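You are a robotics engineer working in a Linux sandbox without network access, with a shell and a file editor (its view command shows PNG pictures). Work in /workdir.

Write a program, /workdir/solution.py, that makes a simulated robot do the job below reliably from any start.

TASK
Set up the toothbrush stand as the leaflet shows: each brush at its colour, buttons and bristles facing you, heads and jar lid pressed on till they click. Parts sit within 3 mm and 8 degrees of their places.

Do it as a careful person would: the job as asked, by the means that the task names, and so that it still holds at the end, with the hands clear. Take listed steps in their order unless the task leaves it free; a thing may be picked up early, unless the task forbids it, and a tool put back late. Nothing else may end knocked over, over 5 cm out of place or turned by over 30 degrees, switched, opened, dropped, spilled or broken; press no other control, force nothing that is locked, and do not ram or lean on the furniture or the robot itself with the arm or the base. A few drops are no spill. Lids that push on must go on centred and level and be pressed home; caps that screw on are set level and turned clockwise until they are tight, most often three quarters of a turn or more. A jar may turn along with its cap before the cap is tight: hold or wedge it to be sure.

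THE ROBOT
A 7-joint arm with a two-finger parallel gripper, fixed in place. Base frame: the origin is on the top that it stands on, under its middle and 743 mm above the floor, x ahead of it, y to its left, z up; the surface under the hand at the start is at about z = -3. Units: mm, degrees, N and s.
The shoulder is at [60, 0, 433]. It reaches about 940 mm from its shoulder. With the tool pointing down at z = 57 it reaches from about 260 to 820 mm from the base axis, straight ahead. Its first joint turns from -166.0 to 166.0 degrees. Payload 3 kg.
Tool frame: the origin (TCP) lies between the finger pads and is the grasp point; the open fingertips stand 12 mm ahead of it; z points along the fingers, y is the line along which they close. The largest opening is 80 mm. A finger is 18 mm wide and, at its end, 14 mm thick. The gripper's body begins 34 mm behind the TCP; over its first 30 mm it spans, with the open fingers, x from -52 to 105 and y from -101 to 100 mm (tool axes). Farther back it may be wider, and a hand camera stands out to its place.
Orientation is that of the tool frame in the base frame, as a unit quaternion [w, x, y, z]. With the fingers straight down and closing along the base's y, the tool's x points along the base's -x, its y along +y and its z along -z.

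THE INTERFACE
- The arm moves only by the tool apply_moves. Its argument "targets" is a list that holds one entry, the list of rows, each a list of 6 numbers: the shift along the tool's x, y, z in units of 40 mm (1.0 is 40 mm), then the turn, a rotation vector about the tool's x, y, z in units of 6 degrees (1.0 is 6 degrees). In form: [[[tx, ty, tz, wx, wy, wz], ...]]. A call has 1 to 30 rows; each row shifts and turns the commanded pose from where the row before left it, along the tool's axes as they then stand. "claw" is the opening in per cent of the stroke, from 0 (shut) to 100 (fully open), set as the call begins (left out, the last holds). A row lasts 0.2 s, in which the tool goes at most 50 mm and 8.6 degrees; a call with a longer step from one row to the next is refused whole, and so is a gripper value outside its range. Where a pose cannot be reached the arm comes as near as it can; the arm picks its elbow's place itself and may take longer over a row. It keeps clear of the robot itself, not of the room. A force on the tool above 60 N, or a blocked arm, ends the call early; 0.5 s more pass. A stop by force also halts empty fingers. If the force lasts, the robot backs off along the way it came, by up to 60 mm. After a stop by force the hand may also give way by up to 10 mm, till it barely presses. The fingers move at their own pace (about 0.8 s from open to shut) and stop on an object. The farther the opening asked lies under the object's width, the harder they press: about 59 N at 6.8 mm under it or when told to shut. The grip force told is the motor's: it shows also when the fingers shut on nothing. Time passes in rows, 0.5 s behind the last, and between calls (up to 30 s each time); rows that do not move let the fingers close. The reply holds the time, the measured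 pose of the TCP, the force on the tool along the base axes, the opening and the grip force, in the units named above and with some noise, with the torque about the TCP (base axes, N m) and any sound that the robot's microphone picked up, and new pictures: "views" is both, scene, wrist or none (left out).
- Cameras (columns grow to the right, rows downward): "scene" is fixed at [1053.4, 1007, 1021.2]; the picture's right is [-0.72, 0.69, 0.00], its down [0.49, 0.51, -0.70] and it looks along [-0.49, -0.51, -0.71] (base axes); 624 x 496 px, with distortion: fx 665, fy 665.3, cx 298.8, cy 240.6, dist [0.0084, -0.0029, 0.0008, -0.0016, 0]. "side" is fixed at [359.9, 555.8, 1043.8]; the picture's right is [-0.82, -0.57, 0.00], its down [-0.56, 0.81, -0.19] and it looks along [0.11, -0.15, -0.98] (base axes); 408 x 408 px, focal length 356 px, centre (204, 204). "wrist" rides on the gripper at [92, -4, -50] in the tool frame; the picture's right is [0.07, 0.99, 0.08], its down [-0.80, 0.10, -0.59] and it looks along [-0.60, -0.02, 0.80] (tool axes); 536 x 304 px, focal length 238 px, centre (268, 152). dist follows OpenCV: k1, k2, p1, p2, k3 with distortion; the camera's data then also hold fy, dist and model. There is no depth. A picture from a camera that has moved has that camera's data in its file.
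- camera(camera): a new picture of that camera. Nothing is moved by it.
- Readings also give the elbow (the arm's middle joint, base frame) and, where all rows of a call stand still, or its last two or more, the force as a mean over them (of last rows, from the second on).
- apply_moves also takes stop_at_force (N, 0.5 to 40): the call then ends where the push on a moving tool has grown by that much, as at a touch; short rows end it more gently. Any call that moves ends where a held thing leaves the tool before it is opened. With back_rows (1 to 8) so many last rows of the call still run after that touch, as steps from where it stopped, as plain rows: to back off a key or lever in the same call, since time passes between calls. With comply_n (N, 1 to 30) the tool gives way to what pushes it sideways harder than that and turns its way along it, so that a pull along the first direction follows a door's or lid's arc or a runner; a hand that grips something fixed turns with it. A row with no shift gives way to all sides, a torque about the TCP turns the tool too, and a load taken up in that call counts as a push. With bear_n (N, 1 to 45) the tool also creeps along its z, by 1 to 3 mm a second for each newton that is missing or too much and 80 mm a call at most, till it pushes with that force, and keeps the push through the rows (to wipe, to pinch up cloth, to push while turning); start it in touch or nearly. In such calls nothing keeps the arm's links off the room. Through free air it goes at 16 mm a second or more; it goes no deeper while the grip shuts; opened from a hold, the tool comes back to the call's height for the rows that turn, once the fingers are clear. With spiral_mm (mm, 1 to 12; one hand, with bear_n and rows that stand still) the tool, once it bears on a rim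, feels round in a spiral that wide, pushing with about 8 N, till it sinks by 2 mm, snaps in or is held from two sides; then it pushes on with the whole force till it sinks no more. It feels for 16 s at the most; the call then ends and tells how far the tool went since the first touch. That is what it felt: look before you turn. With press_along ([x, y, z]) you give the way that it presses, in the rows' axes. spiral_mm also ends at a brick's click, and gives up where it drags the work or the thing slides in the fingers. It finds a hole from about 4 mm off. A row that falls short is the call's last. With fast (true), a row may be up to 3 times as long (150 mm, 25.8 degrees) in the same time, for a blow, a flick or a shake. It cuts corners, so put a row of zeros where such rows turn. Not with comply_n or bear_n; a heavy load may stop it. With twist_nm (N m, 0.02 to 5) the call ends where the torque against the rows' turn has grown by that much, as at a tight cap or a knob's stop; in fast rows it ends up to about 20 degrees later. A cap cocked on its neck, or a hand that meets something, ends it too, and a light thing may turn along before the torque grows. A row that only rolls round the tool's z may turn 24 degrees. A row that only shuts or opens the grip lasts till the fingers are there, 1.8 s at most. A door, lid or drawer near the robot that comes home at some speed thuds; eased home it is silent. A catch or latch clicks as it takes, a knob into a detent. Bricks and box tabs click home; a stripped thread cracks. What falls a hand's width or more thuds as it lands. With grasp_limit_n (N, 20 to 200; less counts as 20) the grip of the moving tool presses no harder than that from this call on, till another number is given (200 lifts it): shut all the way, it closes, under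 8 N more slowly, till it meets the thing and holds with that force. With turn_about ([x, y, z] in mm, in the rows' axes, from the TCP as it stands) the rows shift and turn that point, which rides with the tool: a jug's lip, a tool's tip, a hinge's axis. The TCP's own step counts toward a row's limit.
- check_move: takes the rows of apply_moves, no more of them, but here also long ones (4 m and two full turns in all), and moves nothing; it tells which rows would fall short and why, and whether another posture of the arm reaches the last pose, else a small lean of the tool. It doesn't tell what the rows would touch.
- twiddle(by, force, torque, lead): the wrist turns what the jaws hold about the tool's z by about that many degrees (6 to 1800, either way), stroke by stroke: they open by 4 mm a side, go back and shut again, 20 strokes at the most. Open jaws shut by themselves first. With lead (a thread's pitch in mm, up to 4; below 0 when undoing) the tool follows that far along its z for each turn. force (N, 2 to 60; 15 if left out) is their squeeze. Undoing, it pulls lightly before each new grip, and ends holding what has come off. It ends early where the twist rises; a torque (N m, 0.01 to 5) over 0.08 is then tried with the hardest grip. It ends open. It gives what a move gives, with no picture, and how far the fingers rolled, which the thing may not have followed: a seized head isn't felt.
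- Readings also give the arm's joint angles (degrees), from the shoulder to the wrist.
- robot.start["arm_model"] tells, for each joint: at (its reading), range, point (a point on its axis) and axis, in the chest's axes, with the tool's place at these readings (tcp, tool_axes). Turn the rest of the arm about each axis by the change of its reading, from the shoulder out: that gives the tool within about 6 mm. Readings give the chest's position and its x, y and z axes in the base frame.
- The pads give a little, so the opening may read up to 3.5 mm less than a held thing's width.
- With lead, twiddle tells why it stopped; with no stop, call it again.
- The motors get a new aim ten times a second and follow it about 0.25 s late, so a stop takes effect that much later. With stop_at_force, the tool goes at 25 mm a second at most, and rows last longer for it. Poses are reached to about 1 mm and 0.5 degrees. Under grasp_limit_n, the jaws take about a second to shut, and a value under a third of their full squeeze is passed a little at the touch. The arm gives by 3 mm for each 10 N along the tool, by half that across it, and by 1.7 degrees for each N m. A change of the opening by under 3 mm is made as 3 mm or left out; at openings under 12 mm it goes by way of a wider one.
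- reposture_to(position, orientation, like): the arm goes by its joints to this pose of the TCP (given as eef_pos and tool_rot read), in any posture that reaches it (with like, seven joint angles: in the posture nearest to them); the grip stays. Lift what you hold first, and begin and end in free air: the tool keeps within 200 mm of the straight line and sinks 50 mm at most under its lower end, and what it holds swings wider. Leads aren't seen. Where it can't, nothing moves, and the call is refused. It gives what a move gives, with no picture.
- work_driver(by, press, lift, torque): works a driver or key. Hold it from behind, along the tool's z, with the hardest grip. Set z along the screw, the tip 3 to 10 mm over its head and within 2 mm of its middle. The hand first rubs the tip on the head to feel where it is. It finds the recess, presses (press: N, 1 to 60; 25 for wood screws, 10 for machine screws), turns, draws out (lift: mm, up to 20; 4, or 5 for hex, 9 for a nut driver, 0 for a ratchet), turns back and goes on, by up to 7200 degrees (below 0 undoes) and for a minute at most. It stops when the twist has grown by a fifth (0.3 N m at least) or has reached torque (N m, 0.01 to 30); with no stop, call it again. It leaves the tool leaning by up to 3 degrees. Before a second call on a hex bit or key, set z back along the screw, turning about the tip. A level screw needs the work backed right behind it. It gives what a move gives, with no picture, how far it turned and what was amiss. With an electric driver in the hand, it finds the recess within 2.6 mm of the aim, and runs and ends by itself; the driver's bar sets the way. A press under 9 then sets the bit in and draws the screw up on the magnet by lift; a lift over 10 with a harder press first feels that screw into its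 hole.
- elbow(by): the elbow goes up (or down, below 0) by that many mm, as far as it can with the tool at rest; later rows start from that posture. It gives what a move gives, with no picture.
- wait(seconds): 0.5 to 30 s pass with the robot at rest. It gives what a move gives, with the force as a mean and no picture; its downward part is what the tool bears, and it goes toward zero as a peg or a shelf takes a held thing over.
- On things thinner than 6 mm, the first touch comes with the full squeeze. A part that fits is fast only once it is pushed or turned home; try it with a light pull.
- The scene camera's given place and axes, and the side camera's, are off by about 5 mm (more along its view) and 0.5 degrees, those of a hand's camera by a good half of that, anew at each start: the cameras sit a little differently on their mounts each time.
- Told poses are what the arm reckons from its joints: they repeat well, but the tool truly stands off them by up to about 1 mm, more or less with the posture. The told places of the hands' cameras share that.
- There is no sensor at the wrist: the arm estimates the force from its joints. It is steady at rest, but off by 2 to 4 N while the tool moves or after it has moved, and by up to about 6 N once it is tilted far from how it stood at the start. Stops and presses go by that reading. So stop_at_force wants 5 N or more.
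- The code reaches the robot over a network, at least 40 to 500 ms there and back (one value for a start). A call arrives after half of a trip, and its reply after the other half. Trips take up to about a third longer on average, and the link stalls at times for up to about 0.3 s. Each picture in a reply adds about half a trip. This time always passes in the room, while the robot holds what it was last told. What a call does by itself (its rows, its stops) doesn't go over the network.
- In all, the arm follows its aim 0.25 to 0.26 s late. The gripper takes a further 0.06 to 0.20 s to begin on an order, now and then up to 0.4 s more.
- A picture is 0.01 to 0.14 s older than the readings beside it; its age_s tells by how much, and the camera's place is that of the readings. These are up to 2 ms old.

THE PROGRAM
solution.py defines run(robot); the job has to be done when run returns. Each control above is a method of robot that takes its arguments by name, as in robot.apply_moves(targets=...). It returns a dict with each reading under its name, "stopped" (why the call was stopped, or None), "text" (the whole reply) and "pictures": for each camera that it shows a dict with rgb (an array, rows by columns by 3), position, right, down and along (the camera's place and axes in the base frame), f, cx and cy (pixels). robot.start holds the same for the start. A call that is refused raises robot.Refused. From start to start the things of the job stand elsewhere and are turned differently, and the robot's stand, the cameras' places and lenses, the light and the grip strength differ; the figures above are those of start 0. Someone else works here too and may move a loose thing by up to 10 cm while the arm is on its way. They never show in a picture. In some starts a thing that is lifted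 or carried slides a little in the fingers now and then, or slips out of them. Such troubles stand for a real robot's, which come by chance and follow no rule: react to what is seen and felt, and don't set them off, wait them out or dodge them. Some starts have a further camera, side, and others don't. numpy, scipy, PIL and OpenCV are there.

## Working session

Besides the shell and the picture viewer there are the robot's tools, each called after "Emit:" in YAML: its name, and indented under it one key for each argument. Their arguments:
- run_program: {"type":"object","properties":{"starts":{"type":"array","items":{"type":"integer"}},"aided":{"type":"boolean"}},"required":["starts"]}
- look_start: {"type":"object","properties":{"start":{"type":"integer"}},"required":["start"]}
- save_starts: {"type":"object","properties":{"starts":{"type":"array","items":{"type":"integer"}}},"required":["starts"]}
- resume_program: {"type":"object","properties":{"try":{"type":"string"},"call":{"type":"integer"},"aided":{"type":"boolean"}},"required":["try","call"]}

Start 0 reads:
clock: 0.0
eef_pos: [264.0, 416.3, 314.0]
tool_rot: [0.0, 0.0, 1.0, 0.0]
ft_force: [0.0, 0.0, 0.0]
torque: [0.0, 0.0, 0.0]
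finger_gap: 80.0
grip_force: 0.2
joint angles: [61.0, -4.2, 2.9, 142.7, 0.4, 41.4, 63.6]
elbow: [85.0, 54.1, 753.9]
chest position: [-0.1, -0.1, 433.1]
chest axes: [[1.0, -0.0001, 0.0], [0.0001, 1.0, 0.0], [0.0, 0.0, 1.0]]
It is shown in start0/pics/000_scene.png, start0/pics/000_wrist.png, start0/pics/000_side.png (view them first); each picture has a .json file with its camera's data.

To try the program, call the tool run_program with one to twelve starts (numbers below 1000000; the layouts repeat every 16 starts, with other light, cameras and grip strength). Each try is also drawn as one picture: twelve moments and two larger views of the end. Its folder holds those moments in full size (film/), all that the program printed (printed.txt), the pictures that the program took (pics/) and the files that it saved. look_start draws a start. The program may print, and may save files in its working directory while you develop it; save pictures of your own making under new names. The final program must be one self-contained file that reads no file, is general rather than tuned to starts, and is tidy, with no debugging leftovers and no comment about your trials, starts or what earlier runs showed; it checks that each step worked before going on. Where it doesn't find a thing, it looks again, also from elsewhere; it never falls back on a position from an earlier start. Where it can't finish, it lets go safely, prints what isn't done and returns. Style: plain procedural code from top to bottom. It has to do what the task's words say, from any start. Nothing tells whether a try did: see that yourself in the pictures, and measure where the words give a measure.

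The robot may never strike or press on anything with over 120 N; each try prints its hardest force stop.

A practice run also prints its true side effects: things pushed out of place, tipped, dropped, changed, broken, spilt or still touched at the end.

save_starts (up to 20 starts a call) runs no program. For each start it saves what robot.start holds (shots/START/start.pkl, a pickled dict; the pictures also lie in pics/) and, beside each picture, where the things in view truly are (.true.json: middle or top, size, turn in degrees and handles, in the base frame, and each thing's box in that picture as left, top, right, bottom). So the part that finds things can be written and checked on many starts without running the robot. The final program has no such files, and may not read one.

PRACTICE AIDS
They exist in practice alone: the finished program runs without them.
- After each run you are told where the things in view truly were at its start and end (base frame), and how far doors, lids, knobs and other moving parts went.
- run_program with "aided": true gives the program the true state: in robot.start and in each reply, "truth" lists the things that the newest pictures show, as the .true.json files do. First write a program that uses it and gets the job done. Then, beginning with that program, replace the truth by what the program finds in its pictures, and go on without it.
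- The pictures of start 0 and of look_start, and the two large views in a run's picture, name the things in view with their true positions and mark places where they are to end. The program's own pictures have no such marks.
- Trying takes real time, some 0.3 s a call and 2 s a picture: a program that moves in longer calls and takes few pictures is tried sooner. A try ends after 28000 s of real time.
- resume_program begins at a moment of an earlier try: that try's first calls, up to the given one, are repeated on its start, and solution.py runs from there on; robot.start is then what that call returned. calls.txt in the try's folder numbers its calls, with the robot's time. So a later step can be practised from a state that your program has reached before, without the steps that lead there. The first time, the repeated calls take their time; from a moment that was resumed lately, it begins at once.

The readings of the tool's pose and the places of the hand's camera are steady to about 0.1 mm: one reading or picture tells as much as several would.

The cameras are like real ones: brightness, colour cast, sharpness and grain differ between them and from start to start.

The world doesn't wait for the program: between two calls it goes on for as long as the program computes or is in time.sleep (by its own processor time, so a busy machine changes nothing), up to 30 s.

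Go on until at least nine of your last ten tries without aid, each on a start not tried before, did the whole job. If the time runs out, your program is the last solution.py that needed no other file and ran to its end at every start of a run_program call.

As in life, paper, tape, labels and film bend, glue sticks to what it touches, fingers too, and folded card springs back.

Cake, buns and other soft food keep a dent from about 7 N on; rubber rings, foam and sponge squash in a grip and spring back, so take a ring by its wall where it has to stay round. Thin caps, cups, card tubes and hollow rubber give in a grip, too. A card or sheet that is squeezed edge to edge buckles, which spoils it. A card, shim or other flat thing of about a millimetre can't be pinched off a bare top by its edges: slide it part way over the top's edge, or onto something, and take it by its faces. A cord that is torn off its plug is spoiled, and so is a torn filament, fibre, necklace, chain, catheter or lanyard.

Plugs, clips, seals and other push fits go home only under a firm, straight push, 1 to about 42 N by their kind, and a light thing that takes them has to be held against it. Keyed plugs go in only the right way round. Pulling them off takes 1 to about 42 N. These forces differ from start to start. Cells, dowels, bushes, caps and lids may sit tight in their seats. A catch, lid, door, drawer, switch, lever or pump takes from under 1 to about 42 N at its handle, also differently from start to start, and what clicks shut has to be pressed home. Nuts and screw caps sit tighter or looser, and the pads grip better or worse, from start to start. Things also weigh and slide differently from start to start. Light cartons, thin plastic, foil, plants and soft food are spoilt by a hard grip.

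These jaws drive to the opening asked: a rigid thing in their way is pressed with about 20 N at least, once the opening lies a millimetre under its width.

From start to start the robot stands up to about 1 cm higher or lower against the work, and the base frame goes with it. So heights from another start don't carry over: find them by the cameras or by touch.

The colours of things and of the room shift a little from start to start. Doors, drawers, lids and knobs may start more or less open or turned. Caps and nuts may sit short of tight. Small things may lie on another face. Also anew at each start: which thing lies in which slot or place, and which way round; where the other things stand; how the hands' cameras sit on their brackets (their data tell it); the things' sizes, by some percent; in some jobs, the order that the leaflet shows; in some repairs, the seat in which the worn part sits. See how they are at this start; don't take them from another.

```bash
cd /workdir && ls -laR . | head -50 && for f in start0/pics/*.json; do echo $f; cat $f; echo; done; nproc; free -g; python3 -c "import cv2, scipy, numpy; print(cv2.__version__, scipy.__version__, numpy.__version__)"
```

```text
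.:
total 16
drwxr-xr-x  4 agent agent 4096 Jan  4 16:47 .
drwxr-xr-x 22 root  root  4096 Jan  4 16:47 ..
drwxr-xr-x  2 agent agent 4096 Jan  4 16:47 pics
drwxr-xr-x  3 agent agent 4096 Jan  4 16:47 start0

./pics:
total 8
drwxr-xr-x 2 agent agent 4096 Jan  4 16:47 .
drwxr-xr-x 4 agent agent 4096 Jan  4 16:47 ..

./start0:
total 12
drwxr-xr-x 3 agent agent 4096 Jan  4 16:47 .
drwxr-xr-x 4 agent agent 4096 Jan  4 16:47 ..
drwxr-xr-x 2 agent agent 4096 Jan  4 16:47 pics

./start0/pics:
total 1024
drwxr-xr-x 2 agent agent   4096 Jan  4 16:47 .
drwxr-xr-x 3 agent agent   4096 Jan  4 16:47 ..
-rw-r--r-- 1 agent agent    277 Jan  1  1970 000_scene.json
-rw-r--r-- 1 agent agent 493742 Jan  1  1970 000_scene.png
-rw-r--r-- 1 agent agent    194 Jan  1  1970 000_side.json
-rw-r--r-- 1 agent agent 281801 Jan  1  1970 000_side.png
-rw-r--r-- 1 agent agent    194 Jan  1  1970 000_wrist.json
-rw-r--r-- 1 agent agent 248981 Jan  1  1970 000_wrist.png
start0/pics/000_scene.json
{"position": [1053.4, 1007.0, 1021.2], "right": [-0.7212, 0.6927, 0.0], "down": [0.4941, 0.5144, -0.7009], "along": [-0.4855, -0.5055, -0.7133], "f": 665.0, "cx": 298.8, "cy": 240.6, "fy": 665.3, "dist": [0.0084, -0.0029, 0.0008, -0.0016, 0], "model": "radial", "age_s": 0.072}
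start0/pics/000_side.json
{"position": [359.9, 555.8, 1043.8], "right": [-0.82, -0.5723, 0.0], "down": [-0.5623, 0.8056, -0.1866], "along": [0.1068, -0.153, -0.9824], "f": 356.4, "cx": 204.0, "cy": 204.0, "age_s": 0.092}
start0/pics/000_wrist.json
{"position": [172.1, 411.8, 363.9], "right": [-0.0725, 0.9944, -0.077], "down": [0.799, 0.1042, 0.5922], "along": [0.5969, -0.0185, -0.802], "f": 238.0, "cx": 268.0, "cy": 152.0, "age_s": 0.031}
2
               total        used        free      shared  buff/cache   available
Mem:               3           0           3           0           0           3
Swap:              0           0           0
4.12.0 1.16.1 2.3.5
```

View /workdir/start0/pics/000_scene.png

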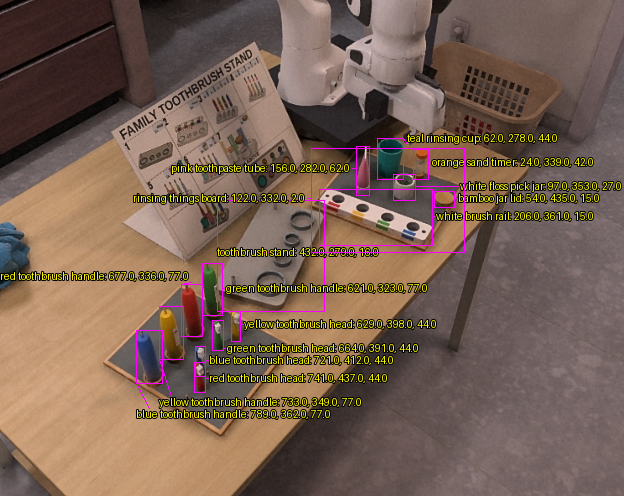

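View /workdir/start0/pics/000_wrist.png

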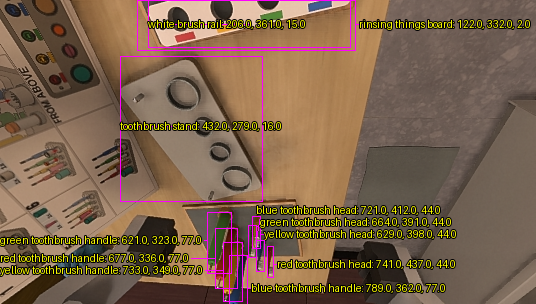

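View /workdir/start0/pics/000_side.png

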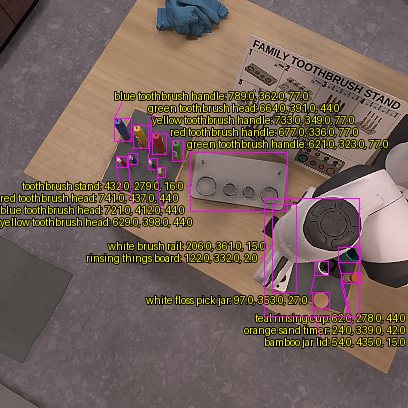

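Emit:
save_starts:
  starts: [0,1,2,3,4,5,6,7,8,9,10,11,12,13,14,15]

```text
shots/0: start.pkl, pics/000_scene.true.json, pics/000_wrist.true.json, pics/000_side.true.json
shots/1: start.pkl, pics/000_scene.true.json, pics/000_wrist.true.json, pics/000_side.true.json
shots/2: start.pkl, pics/000_scene.true.json, pics/000_wrist.true.json, pics/000_side.true.json
shots/3: start.pkl, pics/000_scene.true.json, pics/000_wrist.true.json, pics/000_side.true.json
shots/4: start.pkl, pics/000_scene.true.json, pics/000_wrist.true.json, pics/000_side.true.json
shots/5: start.pkl, pics/000_scene.true.json, pics/000_wrist.true.json, pics/000_side.true.json
shots/6: start.pkl, pics/000_scene.true.json, pics/000_wrist.true.json, pics/000_side.true.json
shots/7: start.pkl, pics/000_scene.true.json, pics/000_wrist.true.json, pics/000_side.true.json
shots/8: start.pkl, pics/000_scene.true.json, pics/000_wrist.true.json, pics/000_side.true.json
shots/9: start.pkl, pics/000_scene.true.json, pics/000_wrist.true.json, pics/000_side.true.json
start 10: the simulator could not run this start; take another
shots/11: start.pkl, pics/000_scene.true.json, pics/000_wrist.true.json, pics/000_side.true.json
shots/12: start.pkl, pics/000_scene.true.json, pics/000_wrist.true.json, pics/000_side.true.json
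shots/13: start.pkl, pics/000_scene.true.json, pics/000_wrist.true.json, pics/000_side.true.json
shots/14: start.pkl, pics/000_scene.true.json, pics/000_wrist.true.json, pics/000_side.true.json
shots/15: start.pkl, pics/000_scene.true.json, pics/000_wrist.true.json, pics/000_side.true.json
```

```bash
cd /workdir && ls -la shots/0 shots/0/pics; cat shots/0/pics/000_scene.true.json; echo; python3 -c "
import pickle
d=pickle.load(open('shots/0/start.pkl','rb'))
for k,v in d.items():
    if k=='pictures':
        for c,p in v.items():
            print(c,{a:(b.shape if hasattr(b,'shape') else b) for a,b in p.items()})
    else: print(k,v)
"; pip list 2>/dev/null; which gcc g++ cc
```

```text
shots/0:
total 1888
drwxr-xr-x  3 agent agent    4096 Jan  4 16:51 .
drwxr-xr-x 17 agent agent    4096 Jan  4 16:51 ..
drwxr-xr-x  2 agent agent    4096 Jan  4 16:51 pics
-rw-r--r--  1 agent agent 1919886 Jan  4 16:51 start.pkl

shots/0/pics:
total 1004
drwxr-xr-x 2 agent agent   4096 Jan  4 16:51 .
drwxr-xr-x 3 agent agent   4096 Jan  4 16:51 ..
-rw-r--r-- 1 agent agent    277 Jan  1  1970 000_scene.json
-rw-r--r-- 1 agent agent 487273 Jan  1  1970 000_scene.png
-rw-r--r-- 1 agent agent   2834 Jan  1  1970 000_scene.true.json
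-rw-r--r-- 1 agent agent    194 Jan  1  1970 000_side.json
-rw-r--r-- 1 agent agent 265434 Jan  1  1970 000_side.png
-rw-r--r-- 1 agent agent   2805 Jan  1  1970 000_side.true.json
-rw-r--r-- 1 agent agent    194 Jan  1  1970 000_wrist.json
-rw-r--r-- 1 agent agent 240251 Jan  1  1970 000_wrist.png
-rw-r--r-- 1 agent agent   2682 Jan  1  1970 000_wrist.true.json
{"time_s": 0.0, "things": [{"name": "toothbrush stand", "centre": [432.0, 279.0, 16.0], "size": [278.0, 145.0, 40.0], "yaw": -154.0, "tilt": 0, "foot_top_z": [-3.0, 36.0], "box": [217, 200, 324, 311]}, {"name": "white brush rail", "centre": [206.0, 361.0, 15.0], "size": [252.0, 50.0, 16.0], "yaw": 107.0, "tilt": 0, "foot_top_z": [7.0, 23.0], "box": [319, 189, 432, 245]}, {"name": "red toothbrush handle", "centre": [677.0, 336.0, 77.0], "size": [27.0, 27.0, 142.0], "yaw": -39.0, "tilt": 0, "foot_top_z": [7.0, 148.0], "box": [181, 284, 202, 336]}, {"name": "red toothbrush head", "centre": [741.0, 437.0, 44.0], "size": [13.0, 17.0, 75.0], "yaw": -176.0, "tilt": 0, "foot_top_z": [7.0, 82.0], "box": [194, 362, 205, 392]}, {"name": "yellow toothbrush handle", "centre": [733.0, 349.0, 77.0], "size": [27.0, 27.0, 142.0], "yaw": -162.0, "tilt": 0, "foot_top_z": [7.0, 148.0], "box": [159, 306, 183, 359]}, {"name": "yellow toothbrush head", "centre": [629.0, 398.0, 44.0], "size": [13.0, 17.0, 75.0], "yaw": -159.0, "tilt": 0, "foot_top_z": [7.0, 82.0], "box": [231, 311, 240, 341]}, {"name": "green toothbrush handle", "centre": [621.0, 323.0, 77.0], "size": [27.0, 27.0, 142.0], "yaw": -167.0, "tilt": 0, "foot_top_z": [7.0, 148.0], "box": [202, 263, 222, 315]}, {"name": "green toothbrush head", "centre": [664.0, 391.0, 44.0], "size": [13.0, 17.0, 75.0], "yaw": 170.0, "tilt": 0, "foot_top_z": [7.0, 82.0], "box": [212, 320, 223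, 350]}, {"name": "blue toothbrush handle", "centre": [789.0, 362.0, 77.0], "size": [27.0, 27.0, 142.0], "yaw": 23.0, "tilt": 0, "foot_top_z": [7.0, 148.0], "box": [136, 330, 162, 383]}, {"name": "blue toothbrush head", "centre": [721.0, 412.0, 44.0], "size": [13.0, 17.0, 75.0], "yaw": -150.0, "tilt": 0, "foot_top_z": [7.0, 82.0], "box": [195, 346, 205, 376]}, {"name": "teal rinsing cup", "centre": [62.0, 278.0, 44.0], "size": [57.0, 56.0, 74.0], "yaw": -170.0, "tilt": 0, "foot_top_z": [7.0, 81.0], "box": [377, 138, 403, 179]}, {"name": "pink toothpaste tube", "centre": [156.0, 282.0, 62.0], "size": [44.0, 30.0, 111.0], "yaw": 40.0, "tilt": 0, "foot_top_z": [7.0, 118.0], "box": [356, 146, 369, 195]}, {"name": "orange sand timer", "centre": [24.0, 339.0, 42.0], "size": [26.0, 26.0, 71.0], "yaw": -50.0, "tilt": 0, "foot_top_z": [7.0, 78.0], "box": [413, 149, 428, 179]}, {"name": "white floss pick jar", "centre": [97.0, 353.0, 27.0], "size": [44.0, 44.0, 42.0], "yaw": 113.0, "tilt": 0, "foot_top_z": [7.0, 48.0], "box": [393, 174, 415, 200]}, {"name": "bamboo jar lid", "centre": [54.0, 435.0, 15.0], "size": [44.0, 44.0, 16.0], "yaw": 66.0, "tilt": 0, "foot_top_z": [7.0, 23.0], "box": [434, 191, 454, 207]}, {"name": "rinsing things board", "centre": [122.0, 332.0, 2.0], "size": [237.0, 277.0, 10.0], "yaw": -164.0, "tilt": 0, "foot_top_z": [-3.0, 7.0], "box": [311, 148, 464, 252]}]}
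stopped None
text clock: 0.0
eef_pos: [264.0, 416.3, 314.0]
tool_rot: [0.0, 0.0, 1.0, 0.0]
ft_force: [0.0, 0.0, 0.0]
torque: [0.0, 0.0, 0.0]
finger_gap: 80.0
grip_force: 0.2
joint angles: [61.0, -4.2, 2.9, 142.7, 0.4, 41.4, 63.6]
elbow: [85.0, 54.1, 753.9]
chest position: [-0.1, -0.1, 433.1]
chest axes: [[1.0, -0.0001, 0.0], [0.0001, 1.0, 0.0], [0.0, 0.0, 1.0]]
clock 0.0
eef_pos [264.0, 416.3, 314.0]
tool_rot [0.0, 0.0, 1.0, 0.0]
ft_force [0.0, 0.0, 0.0]
torque [0.0, 0.0, 0.0]
finger_gap 80.0
grip_force 0.2
joint angles [61.0, -4.2, 2.9, 142.7, 0.4, 41.4, 63.6]
elbow [85.0, 54.1, 753.9]
chest position [-0.1, -0.1, 433.1]
chest axes [[1.0, -0.0001, 0.0], [0.0001, 1.0, 0.0], [0.0, 0.0, 1.0]]
scene {'position': (3,), 'right': (3,), 'down': (3,), 'along': (3,), 'f': 665.0, 'cx': 298.8, 'cy': 240.6, 'fy': 665.3, 'dist': (5,), 'model': 'radial', 'age_s': 0.072, 'rgb': (496, 624, 3)}
wrist {'position': (3,), 'right': (3,), 'down': (3,), 'along': (3,), 'f': 238.0, 'cx': 268.0, 'cy': 152.0, 'age_s': 0.031, 'rgb': (304, 536, 3)}
side {'position': (3,), 'right': (3,), 'down': (3,), 'along': (3,), 'f': 356.4, 'cx': 204.0, 'cy': 204.0, 'age_s': 0.092, 'rgb': (408, 408, 3)}
arm_model {'at': [60.99, -4.16, 2.88, 142.7, 0.38, 41.44, 63.62], 'range': [[-164.0, 164.0], [-99.0, 99.0], [-164.0, 164.0], [6.0, 174.0], [-164.0, 164.0], [-33.0, 179.0], [-209.0, 119.0]], 'point': [[60.0, 0.0, 0.0], [60.0, 0.0, 0.0], [48.9, -20.0, 315.2], [85.1, 53.8, 321.2], [225.1, 337.2, 88.0], [225.1, 337.2, 88.0], [264.2, 416.0, -19.0]], 'axis': [[0.0, 0.0, 1.0], [-0.8745, 0.485, 0.0], [-0.0352, -0.0634, 0.9974], [-0.8977, 0.4406, -0.0036], [0.2941, 0.5931, -0.7495], [-0.8955, 0.445, 0.0007], [-0.0005, 0.0006, -1.0]], 'slides': [False, False, False, False, False, False, False], 'tcp': [264.2, 416.1, -119.0],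 'tool_axes': [[-1.0, 0.0007, 0.0005], [0.0007, 1.0, 0.0006], [-0.0005, 0.0006, -1.0]]}which: no gcc in (/usr/local/sbin:/usr/local/bin:/usr/sbin:/usr/bin:/sbin:/bin)
which: no g++ in (/usr/local/sbin:/usr/local/bin:/usr/sbin:/usr/bin:/sbin:/bin)
which: no cc in (/usr/local/sbin:/usr/local/bin:/usr/sbin:/usr/bin:/sbin:/bin)
```

```bash
cd /workdir && mkdir -p v && python3 -c "
import cv2, numpy as np, json
S=[0,1,2,3,4,5,6,7,8,9,11,12,13,14,15]
ims=[cv2.imread(f'shots/{s}/pics/000_scene.png') for s in S]
print([i.shape for i in ims])
ims=[cv2.resize(i,(624,496)) for i in ims]
cv2.imwrite('v/a.png',np.vstack([np.hstack(ims[0:3]),np.hstack(ims[3:6])]))
cv2.imwrite('v/b.png',np.vstack([np.hstack(ims[6:9]),np.hstack(ims[9:12]),np.hstack(ims[12:15])]))
cv2.imwrite('v/c.png',cv2.resize(ims[0][30:450,90:480],None,fx=3.2,fy=3.2,interpolation=cv2.INTER_CUBIC))
import pickle
for s in S:
    d=pickle.load(open(f'shots/{s}/start.pkl','rb'))
    print(s,d['eef_pos'],d['tool_rot'],[(c,p['rgb'].shape[:2],p['f'],p['position'].round().tolist()) for c,p in d['pictures'].items()])
"

```

```text
[(496, 624, 3), (496, 624, 3), (496, 624, 3), (496, 624, 3), (496, 624, 3), (496, 624, 3), (496, 624, 3), (496, 624, 3), (496, 624, 3), (496, 624, 3), (496, 624, 3), (496, 624, 3), (496, 624, 3), (496, 624, 3), (496, 624, 3)]
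0 [264.0, 416.3, 314.0] [0.0, 0.0, 1.0, 0.0] [('scene', (496, 624), 665.0, [1053.0, 1007.0, 1021.0]), ('wrist', (304, 536), 238.0, [172.0, 412.0, 364.0]), ('side', (408, 408), 356.4, [360.0, 556.0, 1044.0])]
1 [459.3, 165.4, 331.8] [0.0, 0.001, 1.0, 0.0] [('scene', (496, 624), 563.7, [876.0, 604.0, 930.0]), ('wrist', (304, 536), 245.9, [371.0, 164.0, 384.0]), ('side', (408, 408), 521.5, [364.0, 829.0, 1387.0])]
2 [151.4, 2.6, 497.8] [-0.336, 0.009, 0.942, 0.0] [('scene', (496, 624), 651.9, [1287.0, -145.0, 1101.0]), ('wrist', (304, 536), 223.4, [113.0, 1.0, 593.0]), ('side', (408, 408), 431.0, [263.0, 140.0, 1148.0])]
3 [521.8, -14.9, 317.7] [0.0, 0.0, 1.0, 0.0] [('scene', (496, 624), 584.8, [1308.0, 41.0, 775.0]), ('wrist', (304, 536), 242.0, [433.0, -13.0, 369.0]), ('side', (408, 408), 560.5, [976.0, 341.0, 1416.0])]
4 [459.1, 321.1, 317.9] [0.001, 0.0, 1.0, 0.0] [('scene', (496, 624), 613.1, [297.0, 1204.0, 1201.0]), ('wrist', (304, 536), 241.4, [377.0, 327.0, 365.0]), ('side', (408, 408), 357.4, [665.0, 539.0, 1084.0])]
5 [484.8, -23.1, 282.9] [0.0, 0.0, 1.0, 0.0] [('scene', (496, 624), 521.2, [323.0, 1203.0, 668.0]), ('wrist', (304, 536), 232.1, [394.0, -26.0, 336.0]), ('side', (408, 408), 334.8, [518.0, 647.0, 1070.0])]
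6 [476.1, 294.0, 282.2] [0.0, -0.002, 1.0, -0.001] [('scene', (496, 624), 541.7, [5.0, 938.0, 730.0]), ('wrist', (304, 536), 231.5, [387.0, 293.0, 329.0]), ('side', (408, 408), 469.1, [468.0, 485.0, 1449.0])]
7 [484.8, 14.3, 255.0] [0.0, -0.001, 1.0, 0.0] [('scene', (496, 624), 614.5, [1055.0, 127.0, 864.0]), ('wrist', (304, 536), 255.6, [400.0, 10.0, 304.0]), ('side', (408, 408), 512.6, [851.0, 558.0, 1379.0])]
8 [212.0, 477.9, 243.0] [0.001, 0.001, 1.0, 0.0] [('scene', (496, 624), 520.9, [451.0, 1152.0, 669.0]), ('wrist', (304, 536), 245.7, [127.0, 472.0, 294.0]), ('side', (408, 408), 371.5, [766.0, 498.0, 998.0])]
9 [517.6, 143.7, 247.7] [0.0, 0.0, 1.0, 0.0] [('scene', (496, 624), 593.7, [1187.0, 91.0, 723.0]), ('wrist', (304, 536), 225.8, [426.0, 139.0, 299.0]), ('side', (408, 408), 305.0, [601.0, 328.0, 1092.0])]
11 [240.2, 356.5, 339.8] [0.0, -0.001, 1.0, 0.0] [('scene', (496, 624), 523.0, [1200.0, 171.0, 754.0]), ('wrist', (304, 536), 230.3, [148.0, 351.0, 393.0]), ('side', (408, 408), 405.5, [708.0, 406.0, 1033.0])]
12 [463.9, -142.0, 309.7] [0.0, -0.001, 1.0, 0.0] [('scene', (496, 624), 640.3, [1206.0, -156.0, 623.0]), ('wrist', (304, 536), 214.5, [374.0, -147.0, 363.0]), ('side', (408, 408), 348.3, [686.0, 413.0, 1056.0])]
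13 [443.6, -54.4, 337.0] [0.0, 0.003, 1.0, 0.002] [('scene', (496, 624), 470.3, [1079.0, 360.0, 991.0]), ('wrist', (304, 536), 220.7, [354.0, -49.0, 387.0]), ('side', (408, 408), 532.4, [778.0, 659.0, 1464.0])]
14 [439.3, 218.4, 330.5] [0.0, 0.0, 1.0, 0.001] [('scene', (496, 624), 583.1, [1121.0, 663.0, 800.0]), ('wrist', (304, 536), 267.9, [355.0, 213.0, 378.0]), ('side', (408, 408), 335.0, [550.0, 303.0, 1102.0])]
15 [241.0, 373.5, 261.4] [0.0, 0.0, 1.0, 0.0] [('scene', (496, 624), 650.7, [1051.0, 720.0, 691.0]), ('wrist', (304, 536), 243.2, [154.0, 370.0, 314.0]), ('side', (408, 408), 536.0, [181.0, 598.0, 1337.0])]
```

View /workdir/v/a.png

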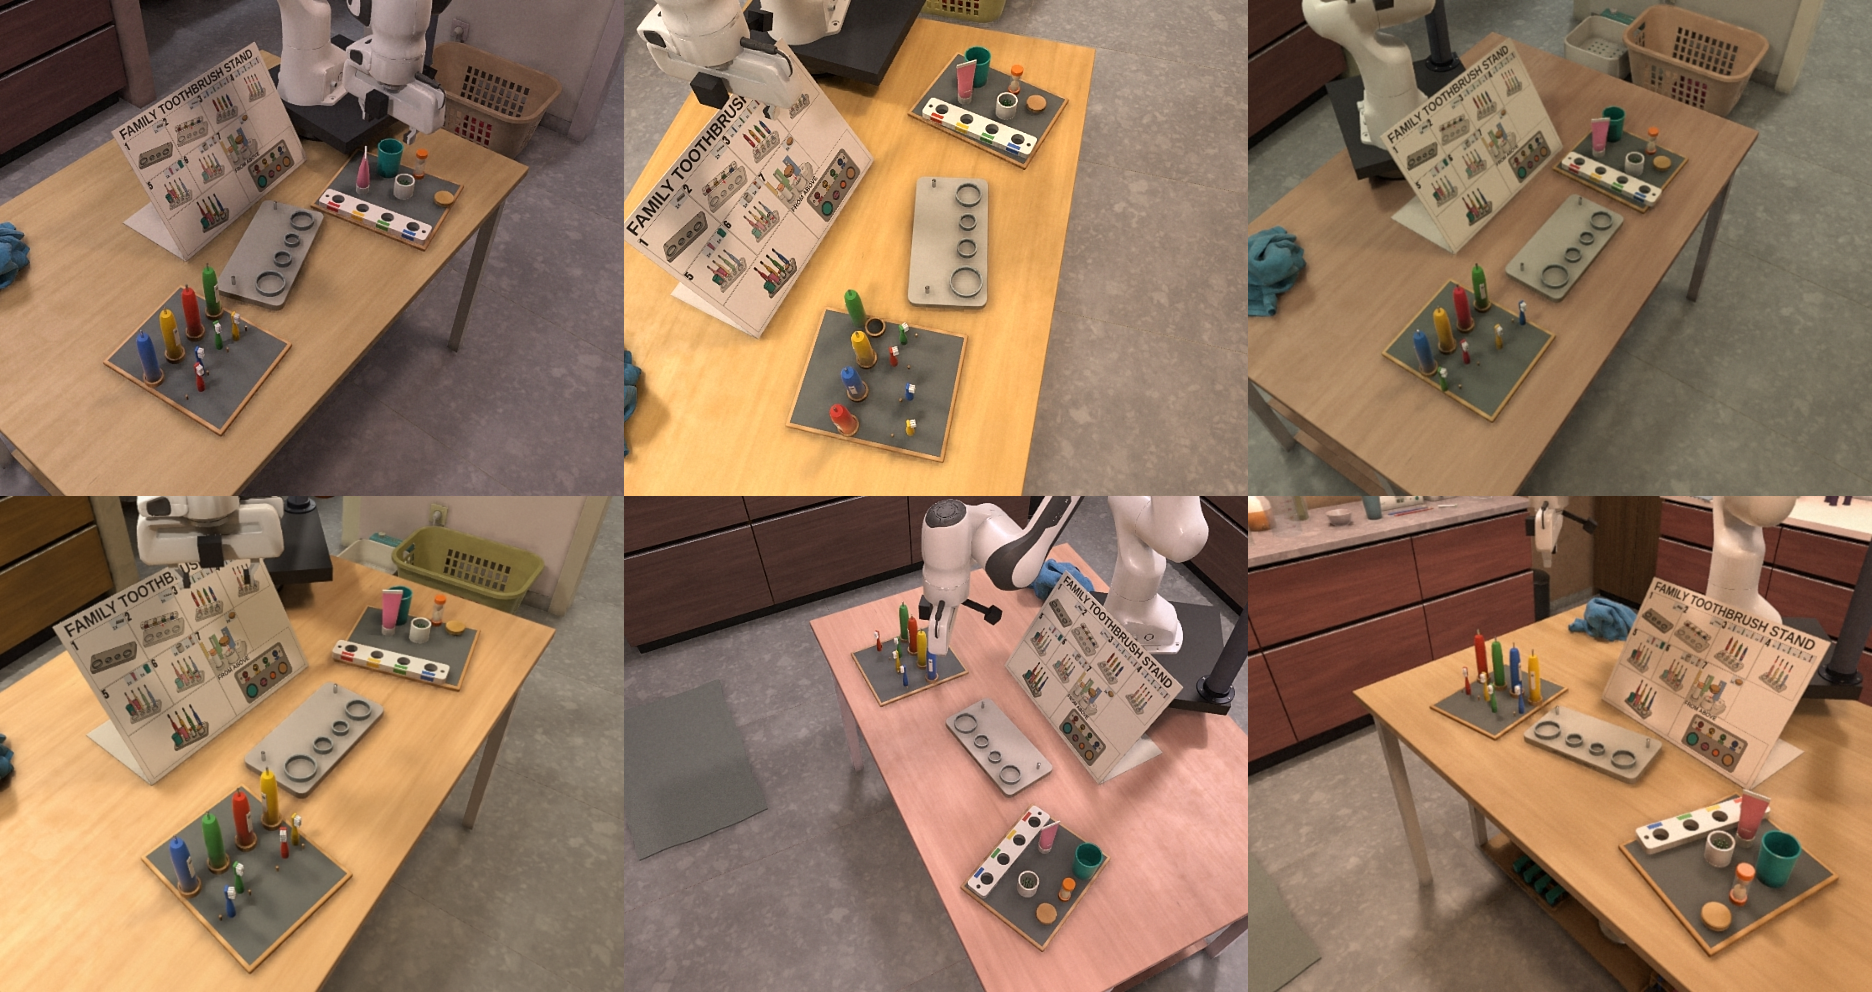

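View /workdir/v/c.png

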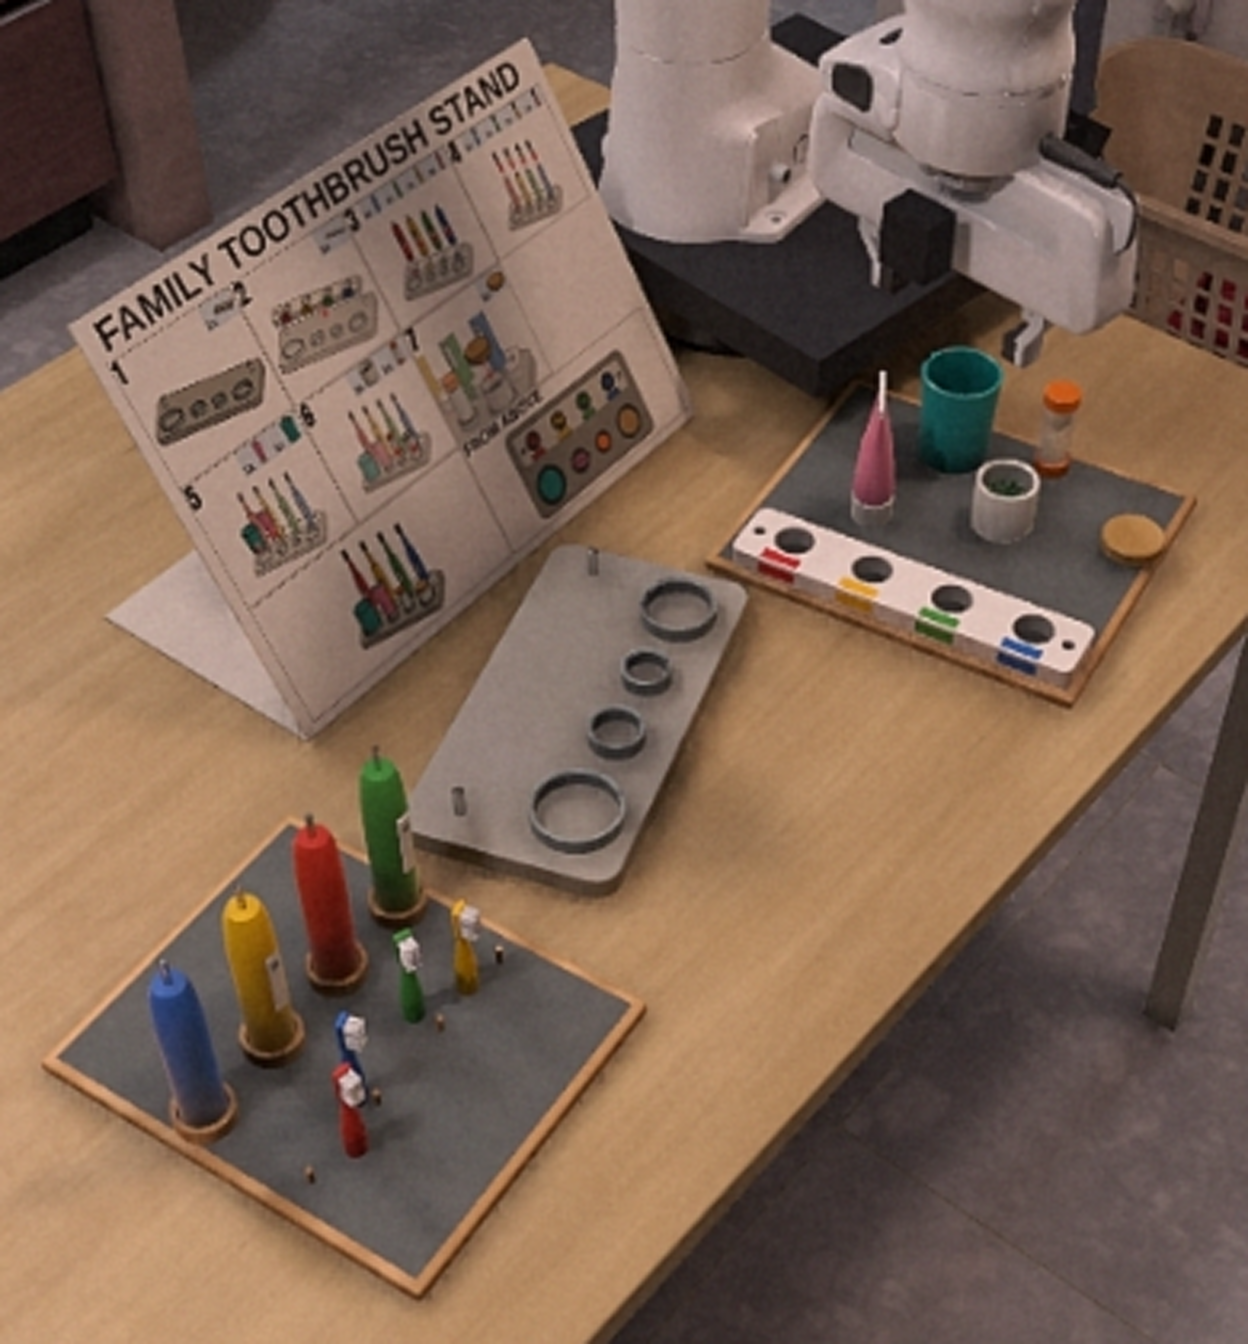

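View /workdir/v/b.png

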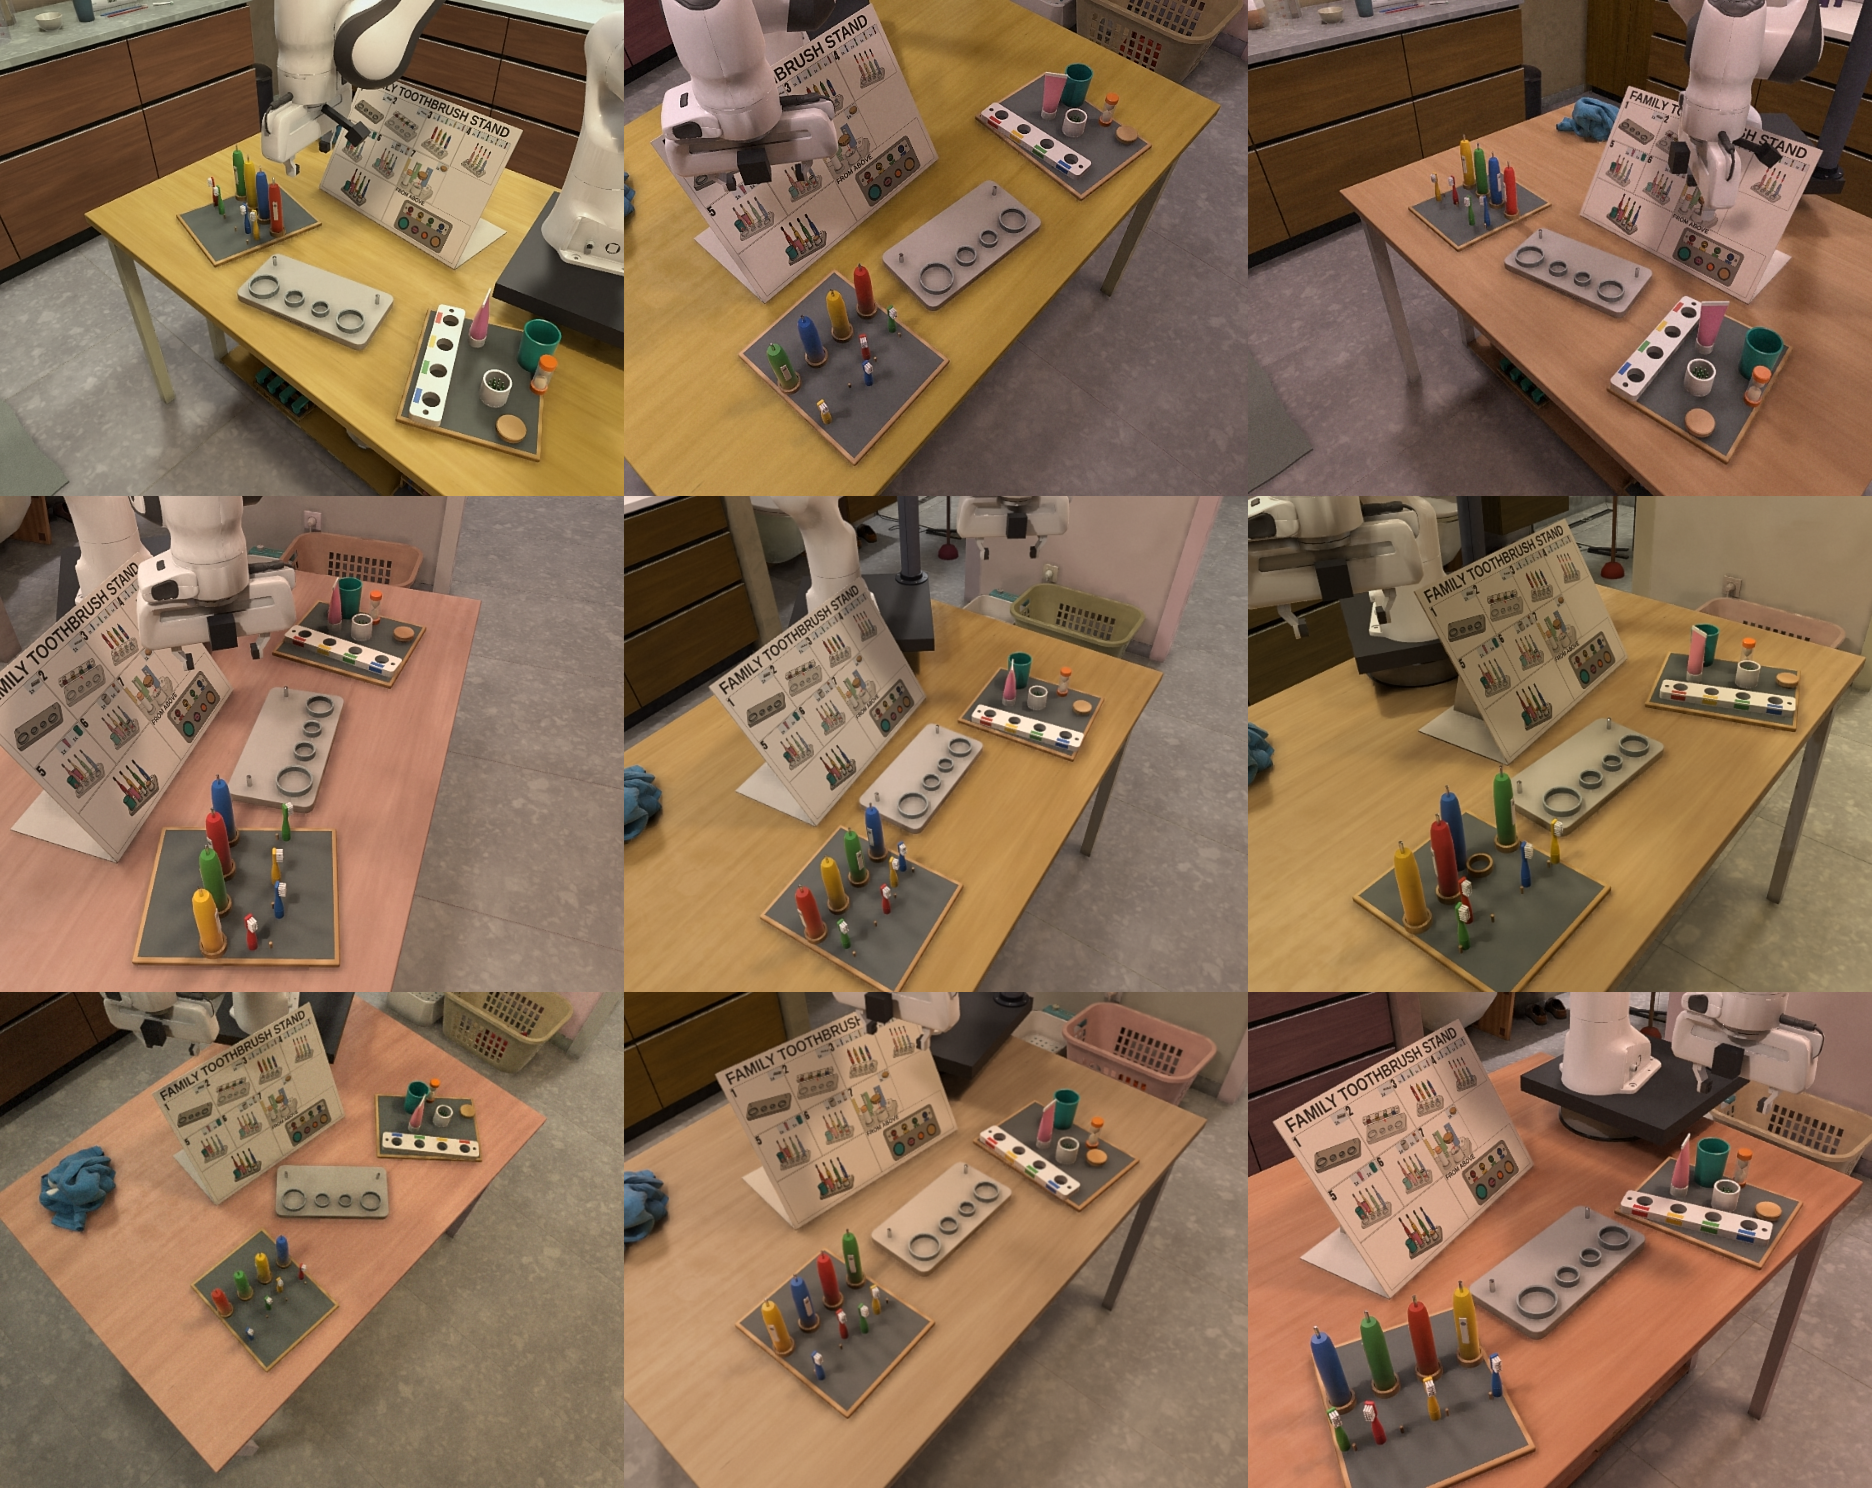

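```bash
cd /workdir && cat > tr.py <<'E'
import json,glob
def truth(s):
    T={}
    for f in glob.glob(f'/workdir/shots/{s}/pics/*.true.json'):
        for t in json.load(open(f))['things']: T[t['name']]=t
    return T
E
python3 -c "
from tr import *
S=[0,1,2,3,4,5,6,7,8,9,11,12,13,14,15]
TT={s:truth(s) for s in S}
names=sorted(set(n for T in TT.values() for n in T))
print(names)
for n in names:
    if n.startswith(('yellow','green','blue')): continue
    print(n)
    for s in S:
        t=TT[s].get(n)
        if t: print('  ',s,*map(int,t['centre']),'|',*map(int,t['size']),'|',int(t['yaw']),t['tilt'],*map(int,t['foot_top_z']),*[k for k in t if k not in ('name','centre','size','yaw','tilt','foot_top_z','box')])
"

```

```text
['bamboo jar lid', 'blue toothbrush handle', 'blue toothbrush head', 'brush stand leaflet', 'green toothbrush handle', 'green toothbrush head', 'orange sand timer', 'pink toothpaste tube', 'red toothbrush handle', 'red toothbrush head', 'rinsing things board', 'teal rinsing cup', 'toothbrush board', 'toothbrush stand', 'white brush rail', 'white floss pick jar', 'yellow toothbrush handle', 'yellow toothbrush head']
bamboo jar lid
   0 54 435 15 | 44 44 16 | 66 0 7 23
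   1 33 525 10 | 42 42 15 | 71 0 2 17
   2 328 558 14 | 43 43 16 | 89 0 7 22
   3 278 471 10 | 42 42 15 | 117 0 2 17
   4 177 752 12 | 41 41 15 | 141 0 4 19
   5 158 735 11 | 42 42 15 | -165 0 3 18
   6 32 413 13 | 43 43 16 | -4 0 5 21
   7 289 653 16 | 41 41 15 | -175 0 9 23
   8 232 728 10 | 42 42 15 | 27 0 2 18
   9 214 553 9 | 43 43 16 | 27 0 2 17
   11 316 534 14 | 41 41 15 | -68 0 6 21
   12 384 619 16 | 41 41 15 | -149 0 8 23
   13 166 590 10 | 42 42 15 | -169 0 3 18
   14 194 524 12 | 41 41 15 | 38 0 5 20
   15 131 427 12 | 44 44 16 | 119 0 4 20
brush stand leaflet
   1 473 136 125 | 420 193 265 | 174 0 -8 257
   2 192 142 129 | 420 193 265 | 122 0 -4 261
   3 425 -79 125 | 420 193 265 | 134 0 -8 258
   7 319 66 132 | 420 193 265 | 127 0 -1 264
   8 157 258 125 | 420 193 265 | 135 0 -8 257
   9 403 -20 124 | 420 193 265 | 146 0 -8 257
   13 366 74 126 | 420 193 265 | 144 0 -7 259
   14 402 73 127 | 420 193 265 | 162 0 -6 260
orange sand timer
   0 24 339 42 | 26 26 71 | -50 0 7 78
   1 8 469 36 | 25 25 69 | -81 0 2 71
   2 273 558 42 | 26 26 71 | -83 0 7 77
   3 245 438 36 | 25 25 68 | -84 0 2 70
   4 144 705 38 | 24 24 68 | -34 0 4 72
   5 120 696 38 | 25 25 69 | -168 0 3 73
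   6 21 311 41 | 26 26 71 | -47 0 5 76
   7 242 629 42 | 24 24 67 | -166 0 9 75
   8 141 688 37 | 25 25 69 | 64 0 2 72
   9 140 513 37 | 26 26 71 | 43 0 2 73
   11 253 504 40 | 24 24 67 | 138 0 6 73
   12 312 573 42 | 24 24 68 | -82 0 8 76
   13 144 485 37 | 25 25 69 | -50 0 3 72
   14 153 502 38 | 24 24 67 | 73 0 5 72
   15 79 345 40 | 26 26 72 | -140 0 4 76
pink toothpaste tube
   0 156 282 62 | 44 30 111 | 40 0 7 118
   1 66 375 56 | 42 29 107 | 131 0 2 109
   2 226 437 62 | 43 29 110 | 74 0 7 117
   3 264 325 55 | 42 28 106 | -101 0 2 108
   4 193 604 57 | 41 28 105 | -146 0 4 109
   5 90 579 57 | 42 29 108 | 154 0 3 111
   6 143 271 60 | 43 30 111 | 96 0 5 116
   7 201 525 61 | 41 28 104 | -113 0 9 112
   8 189 581 56 | 42 29 108 | -2 0 2 110
   9 140 423 57 | 43 30 110 | -31 0 2 112
   11 277 376 59 | 41 28 105 | 169 0 6 111
   12 302 465 61 | 41 28 105 | -174 0 8 113
   13 250 457 57 | 42 29 108 | -12 0 3 110
   14 200 412 57 | 41 28 105 | 167 0 5 110
   15 171 273 60 | 44 30 112 | 15 0 4 116
red toothbrush handle
   0 677 336 77 | 27 27 142 | -39 0 7 148
   1 771 418 70 | 26 26 137 | 87 0 2 139
   2 573 -25 76 | 27 27 141 | -108 0 6 146
   3 780 -8 70 | 26 26 136 | 143 0 2 138
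   4 591 89 70 | 25 25 135 | 124 0 3 138
   5 645 94 72 | 26 26 138 | -78 0 3 141
   6 630 213 75 | 27 27 141 | -143 0 5 146
   7 568 117 75 | 25 25 133 | -47 0 8 141
   8 525 182 71 | 26 26 138 | 120 0 2 140
   9 690 91 72 | 27 27 141 | 34 0 2 143
   11 805 1 73 | 25 25 134 | 46 0 6 139
   12 650 -92 75 | 25 25 134 | 11 0 8 142
   13 837 132 72 | 26 26 138 | -98 0 3 141
   14 731 256 71 | 25 25 134 | -29 0 4 138
   15 734 238 76 | 27 27 142 | 35 0 5 147
red toothbrush head
   0 741 437 44 | 13 17 75 | -176 0 7 82
   1 649 449 38 | 13 17 73 | -144 0 2 75
   2 652 -47 43 | 13 17 75 | 106 0 6 80
   3 811 51 38 | 13 17 72 | 81 0 2 74
   4 686 101 39 | 12 17 72 | 162 0 3 75
   5 667 161 39 | 13 17 73 | -179 0 3 76
   6 821 208 42 | 13 17 75 | 148 0 5 80
   7 648 106 43 | 12 16 70 | 94 0 8 79
   8 659 129 38 | 13 17 73 | 135 0 2 75
   9 814 110 39 | 13 17 75 | 118 0 2 76
   11 776 108 41 | 12 16 71 | 134 0 6 77
   12 699 -80 44 | 12 17 71 | 121 0 8 79
   13 724 274 40 | 13 17 73 | 174 0 3 76
   14 776 310 39 | 12 16 71 | 162 0 4 75
   15 843 272 43 | 13 18 76 | 123 0 5 81
rinsing things board
   0 122 332 2 | 237 277 10 | -164 0 -3 7
   11 299 427 1 | 229 265 10 | 148 0 -3 6
   15 167 336 0 | 212 268 9 | -174 0 -5 4
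teal rinsing cup
   0 62 278 44 | 57 56 74 | -170 0 7 81
   1 3 381 38 | 56 54 72 | 62 0 2 74
   2 181 497 43 | 57 56 74 | -37 0 7 80
   3 219 354 38 | 55 54 71 | -44 0 2 73
   4 109 639 39 | 55 53 71 | 73 0 4 75
   5 60 646 39 | 56 55 73 | -109 0 3 76
   6 47 260 42 | 57 56 74 | -77 0 5 79
   7 167 587 43 | 54 52 70 | -117 0 9 78
   8 119 631 39 | 56 55 72 | 130 0 2 75
   9 92 469 39 | 57 56 74 | 144 0 2 76
   11 206 408 41 | 54 53 70 | -158 0 6 76
   12 244 518 43 | 54 53 70 | 176 0 8 79
   13 182 446 39 | 56 54 72 | -125 0 3 75
   14 113 420 40 | 54 53 70 | -2 0 5 75
   15 102 294 42 | 58 56 75 | 20 0 4 79
toothbrush board
   4 597 128 4 | 207 254 21 | 127 0 -6 14
   5 589 162 4 | 212 261 21 | 148 0 -7 14
   6 720 208 6 | 217 266 22 | 157 0 -5 16
   12 659 -54 9 | 206 253 21 | 122 0 -1 19
toothbrush stand
   0 432 279 16 | 278 145 40 | -154 0 -3 36
   1 398 458 11 | 269 140 38 | -163 0 -8 30
   2 462 244 16 | 275 144 39 | 123 0 -4 35
   3 559 130 11 | 266 138 38 | 137 0 -8 30
   4 329 354 13 | 264 137 38 | 134 0 -6 31
   5 361 321 12 | 270 141 39 | 152 0 -7 32
   6 443 336 14 | 276 144 39 | -175 0 -5 34
   7 466 294 17 | 260 135 37 | 121 0 -1 36
   8 389 370 11 | 270 141 39 | 145 0 -8 31
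   9 462 244 11 | 276 144 39 | 152 0 -8 31
   11 483 176 15 | 261 136 37 | 146 0 -3 34
   12 482 161 17 | 263 137 38 | 118 0 -1 36
   13 491 290 13 | 270 141 39 | 103 0 -7 32
   14 472 322 13 | 262 137 37 | 168 0 -6 32
   15 458 236 15 | 279 145 40 | -180 0 -5 35
white brush rail
   0 206 361 15 | 252 50 16 | 107 0 7 23
   1 134 428 10 | 244 48 15 | 83 0 2 17
   2 323 422 14 | 250 49 16 | 34 0 7 22
   3 374 305 10 | 241 47 15 | 61 0 2 17
   4 265 626 12 | 239 47 15 | 61 0 4 19
   5 153 548 11 | 245 48 15 | 26 0 3 18
   6 177 350 13 | 251 49 16 | 104 0 5 21
   7 267 476 16 | 236 46 15 | 35 0 9 23
   8 259 576 10 | 245 48 15 | 50 0 2 18
   9 232 410 9 | 250 49 16 | 44 0 2 17
   11 371 399 14 | 237 47 15 | 61 0 6 21
   12 392 479 16 | 238 47 15 | 51 0 8 23
   13 302 506 10 | 245 48 15 | -83 0 3 18
   14 268 405 12 | 238 47 15 | 69 0 5 20
   15 225 338 12 | 253 50 16 | 108 0 4 20
white floss pick jar
   0 97 353 27 | 44 44 42 | 113 0 7 48
   1 71 468 22 | 42 42 40 | -12 0 2 42
   2 315 489 27 | 43 43 41 | 49 0 7 48
   3 293 387 22 | 42 42 40 | 112 0 2 42
   4 221 701 24 | 41 41 40 | 173 0 4 44
   5 139 617 23 | 42 42 41 | 111 0 3 44
   6 77 365 26 | 43 43 41 | 146 0 5 47
   7 250 560 28 | 41 41 39 | -74 0 9 48
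   8 218 657 23 | 42 42 41 | 54 0 2 43
   9 184 469 22 | 43 43 41 | 149 0 2 43
   11 289 437 26 | 41 41 39 | 48 0 6 45
   12 353 549 28 | 41 41 39 | 67 0 8 48
   13 209 524 23 | 42 42 40 | -65 0 3 43
   14 216 467 24 | 41 41 39 | 164 0 5 44
   15 154 355 25 | 44 44 42 | -8 0 4 46
```

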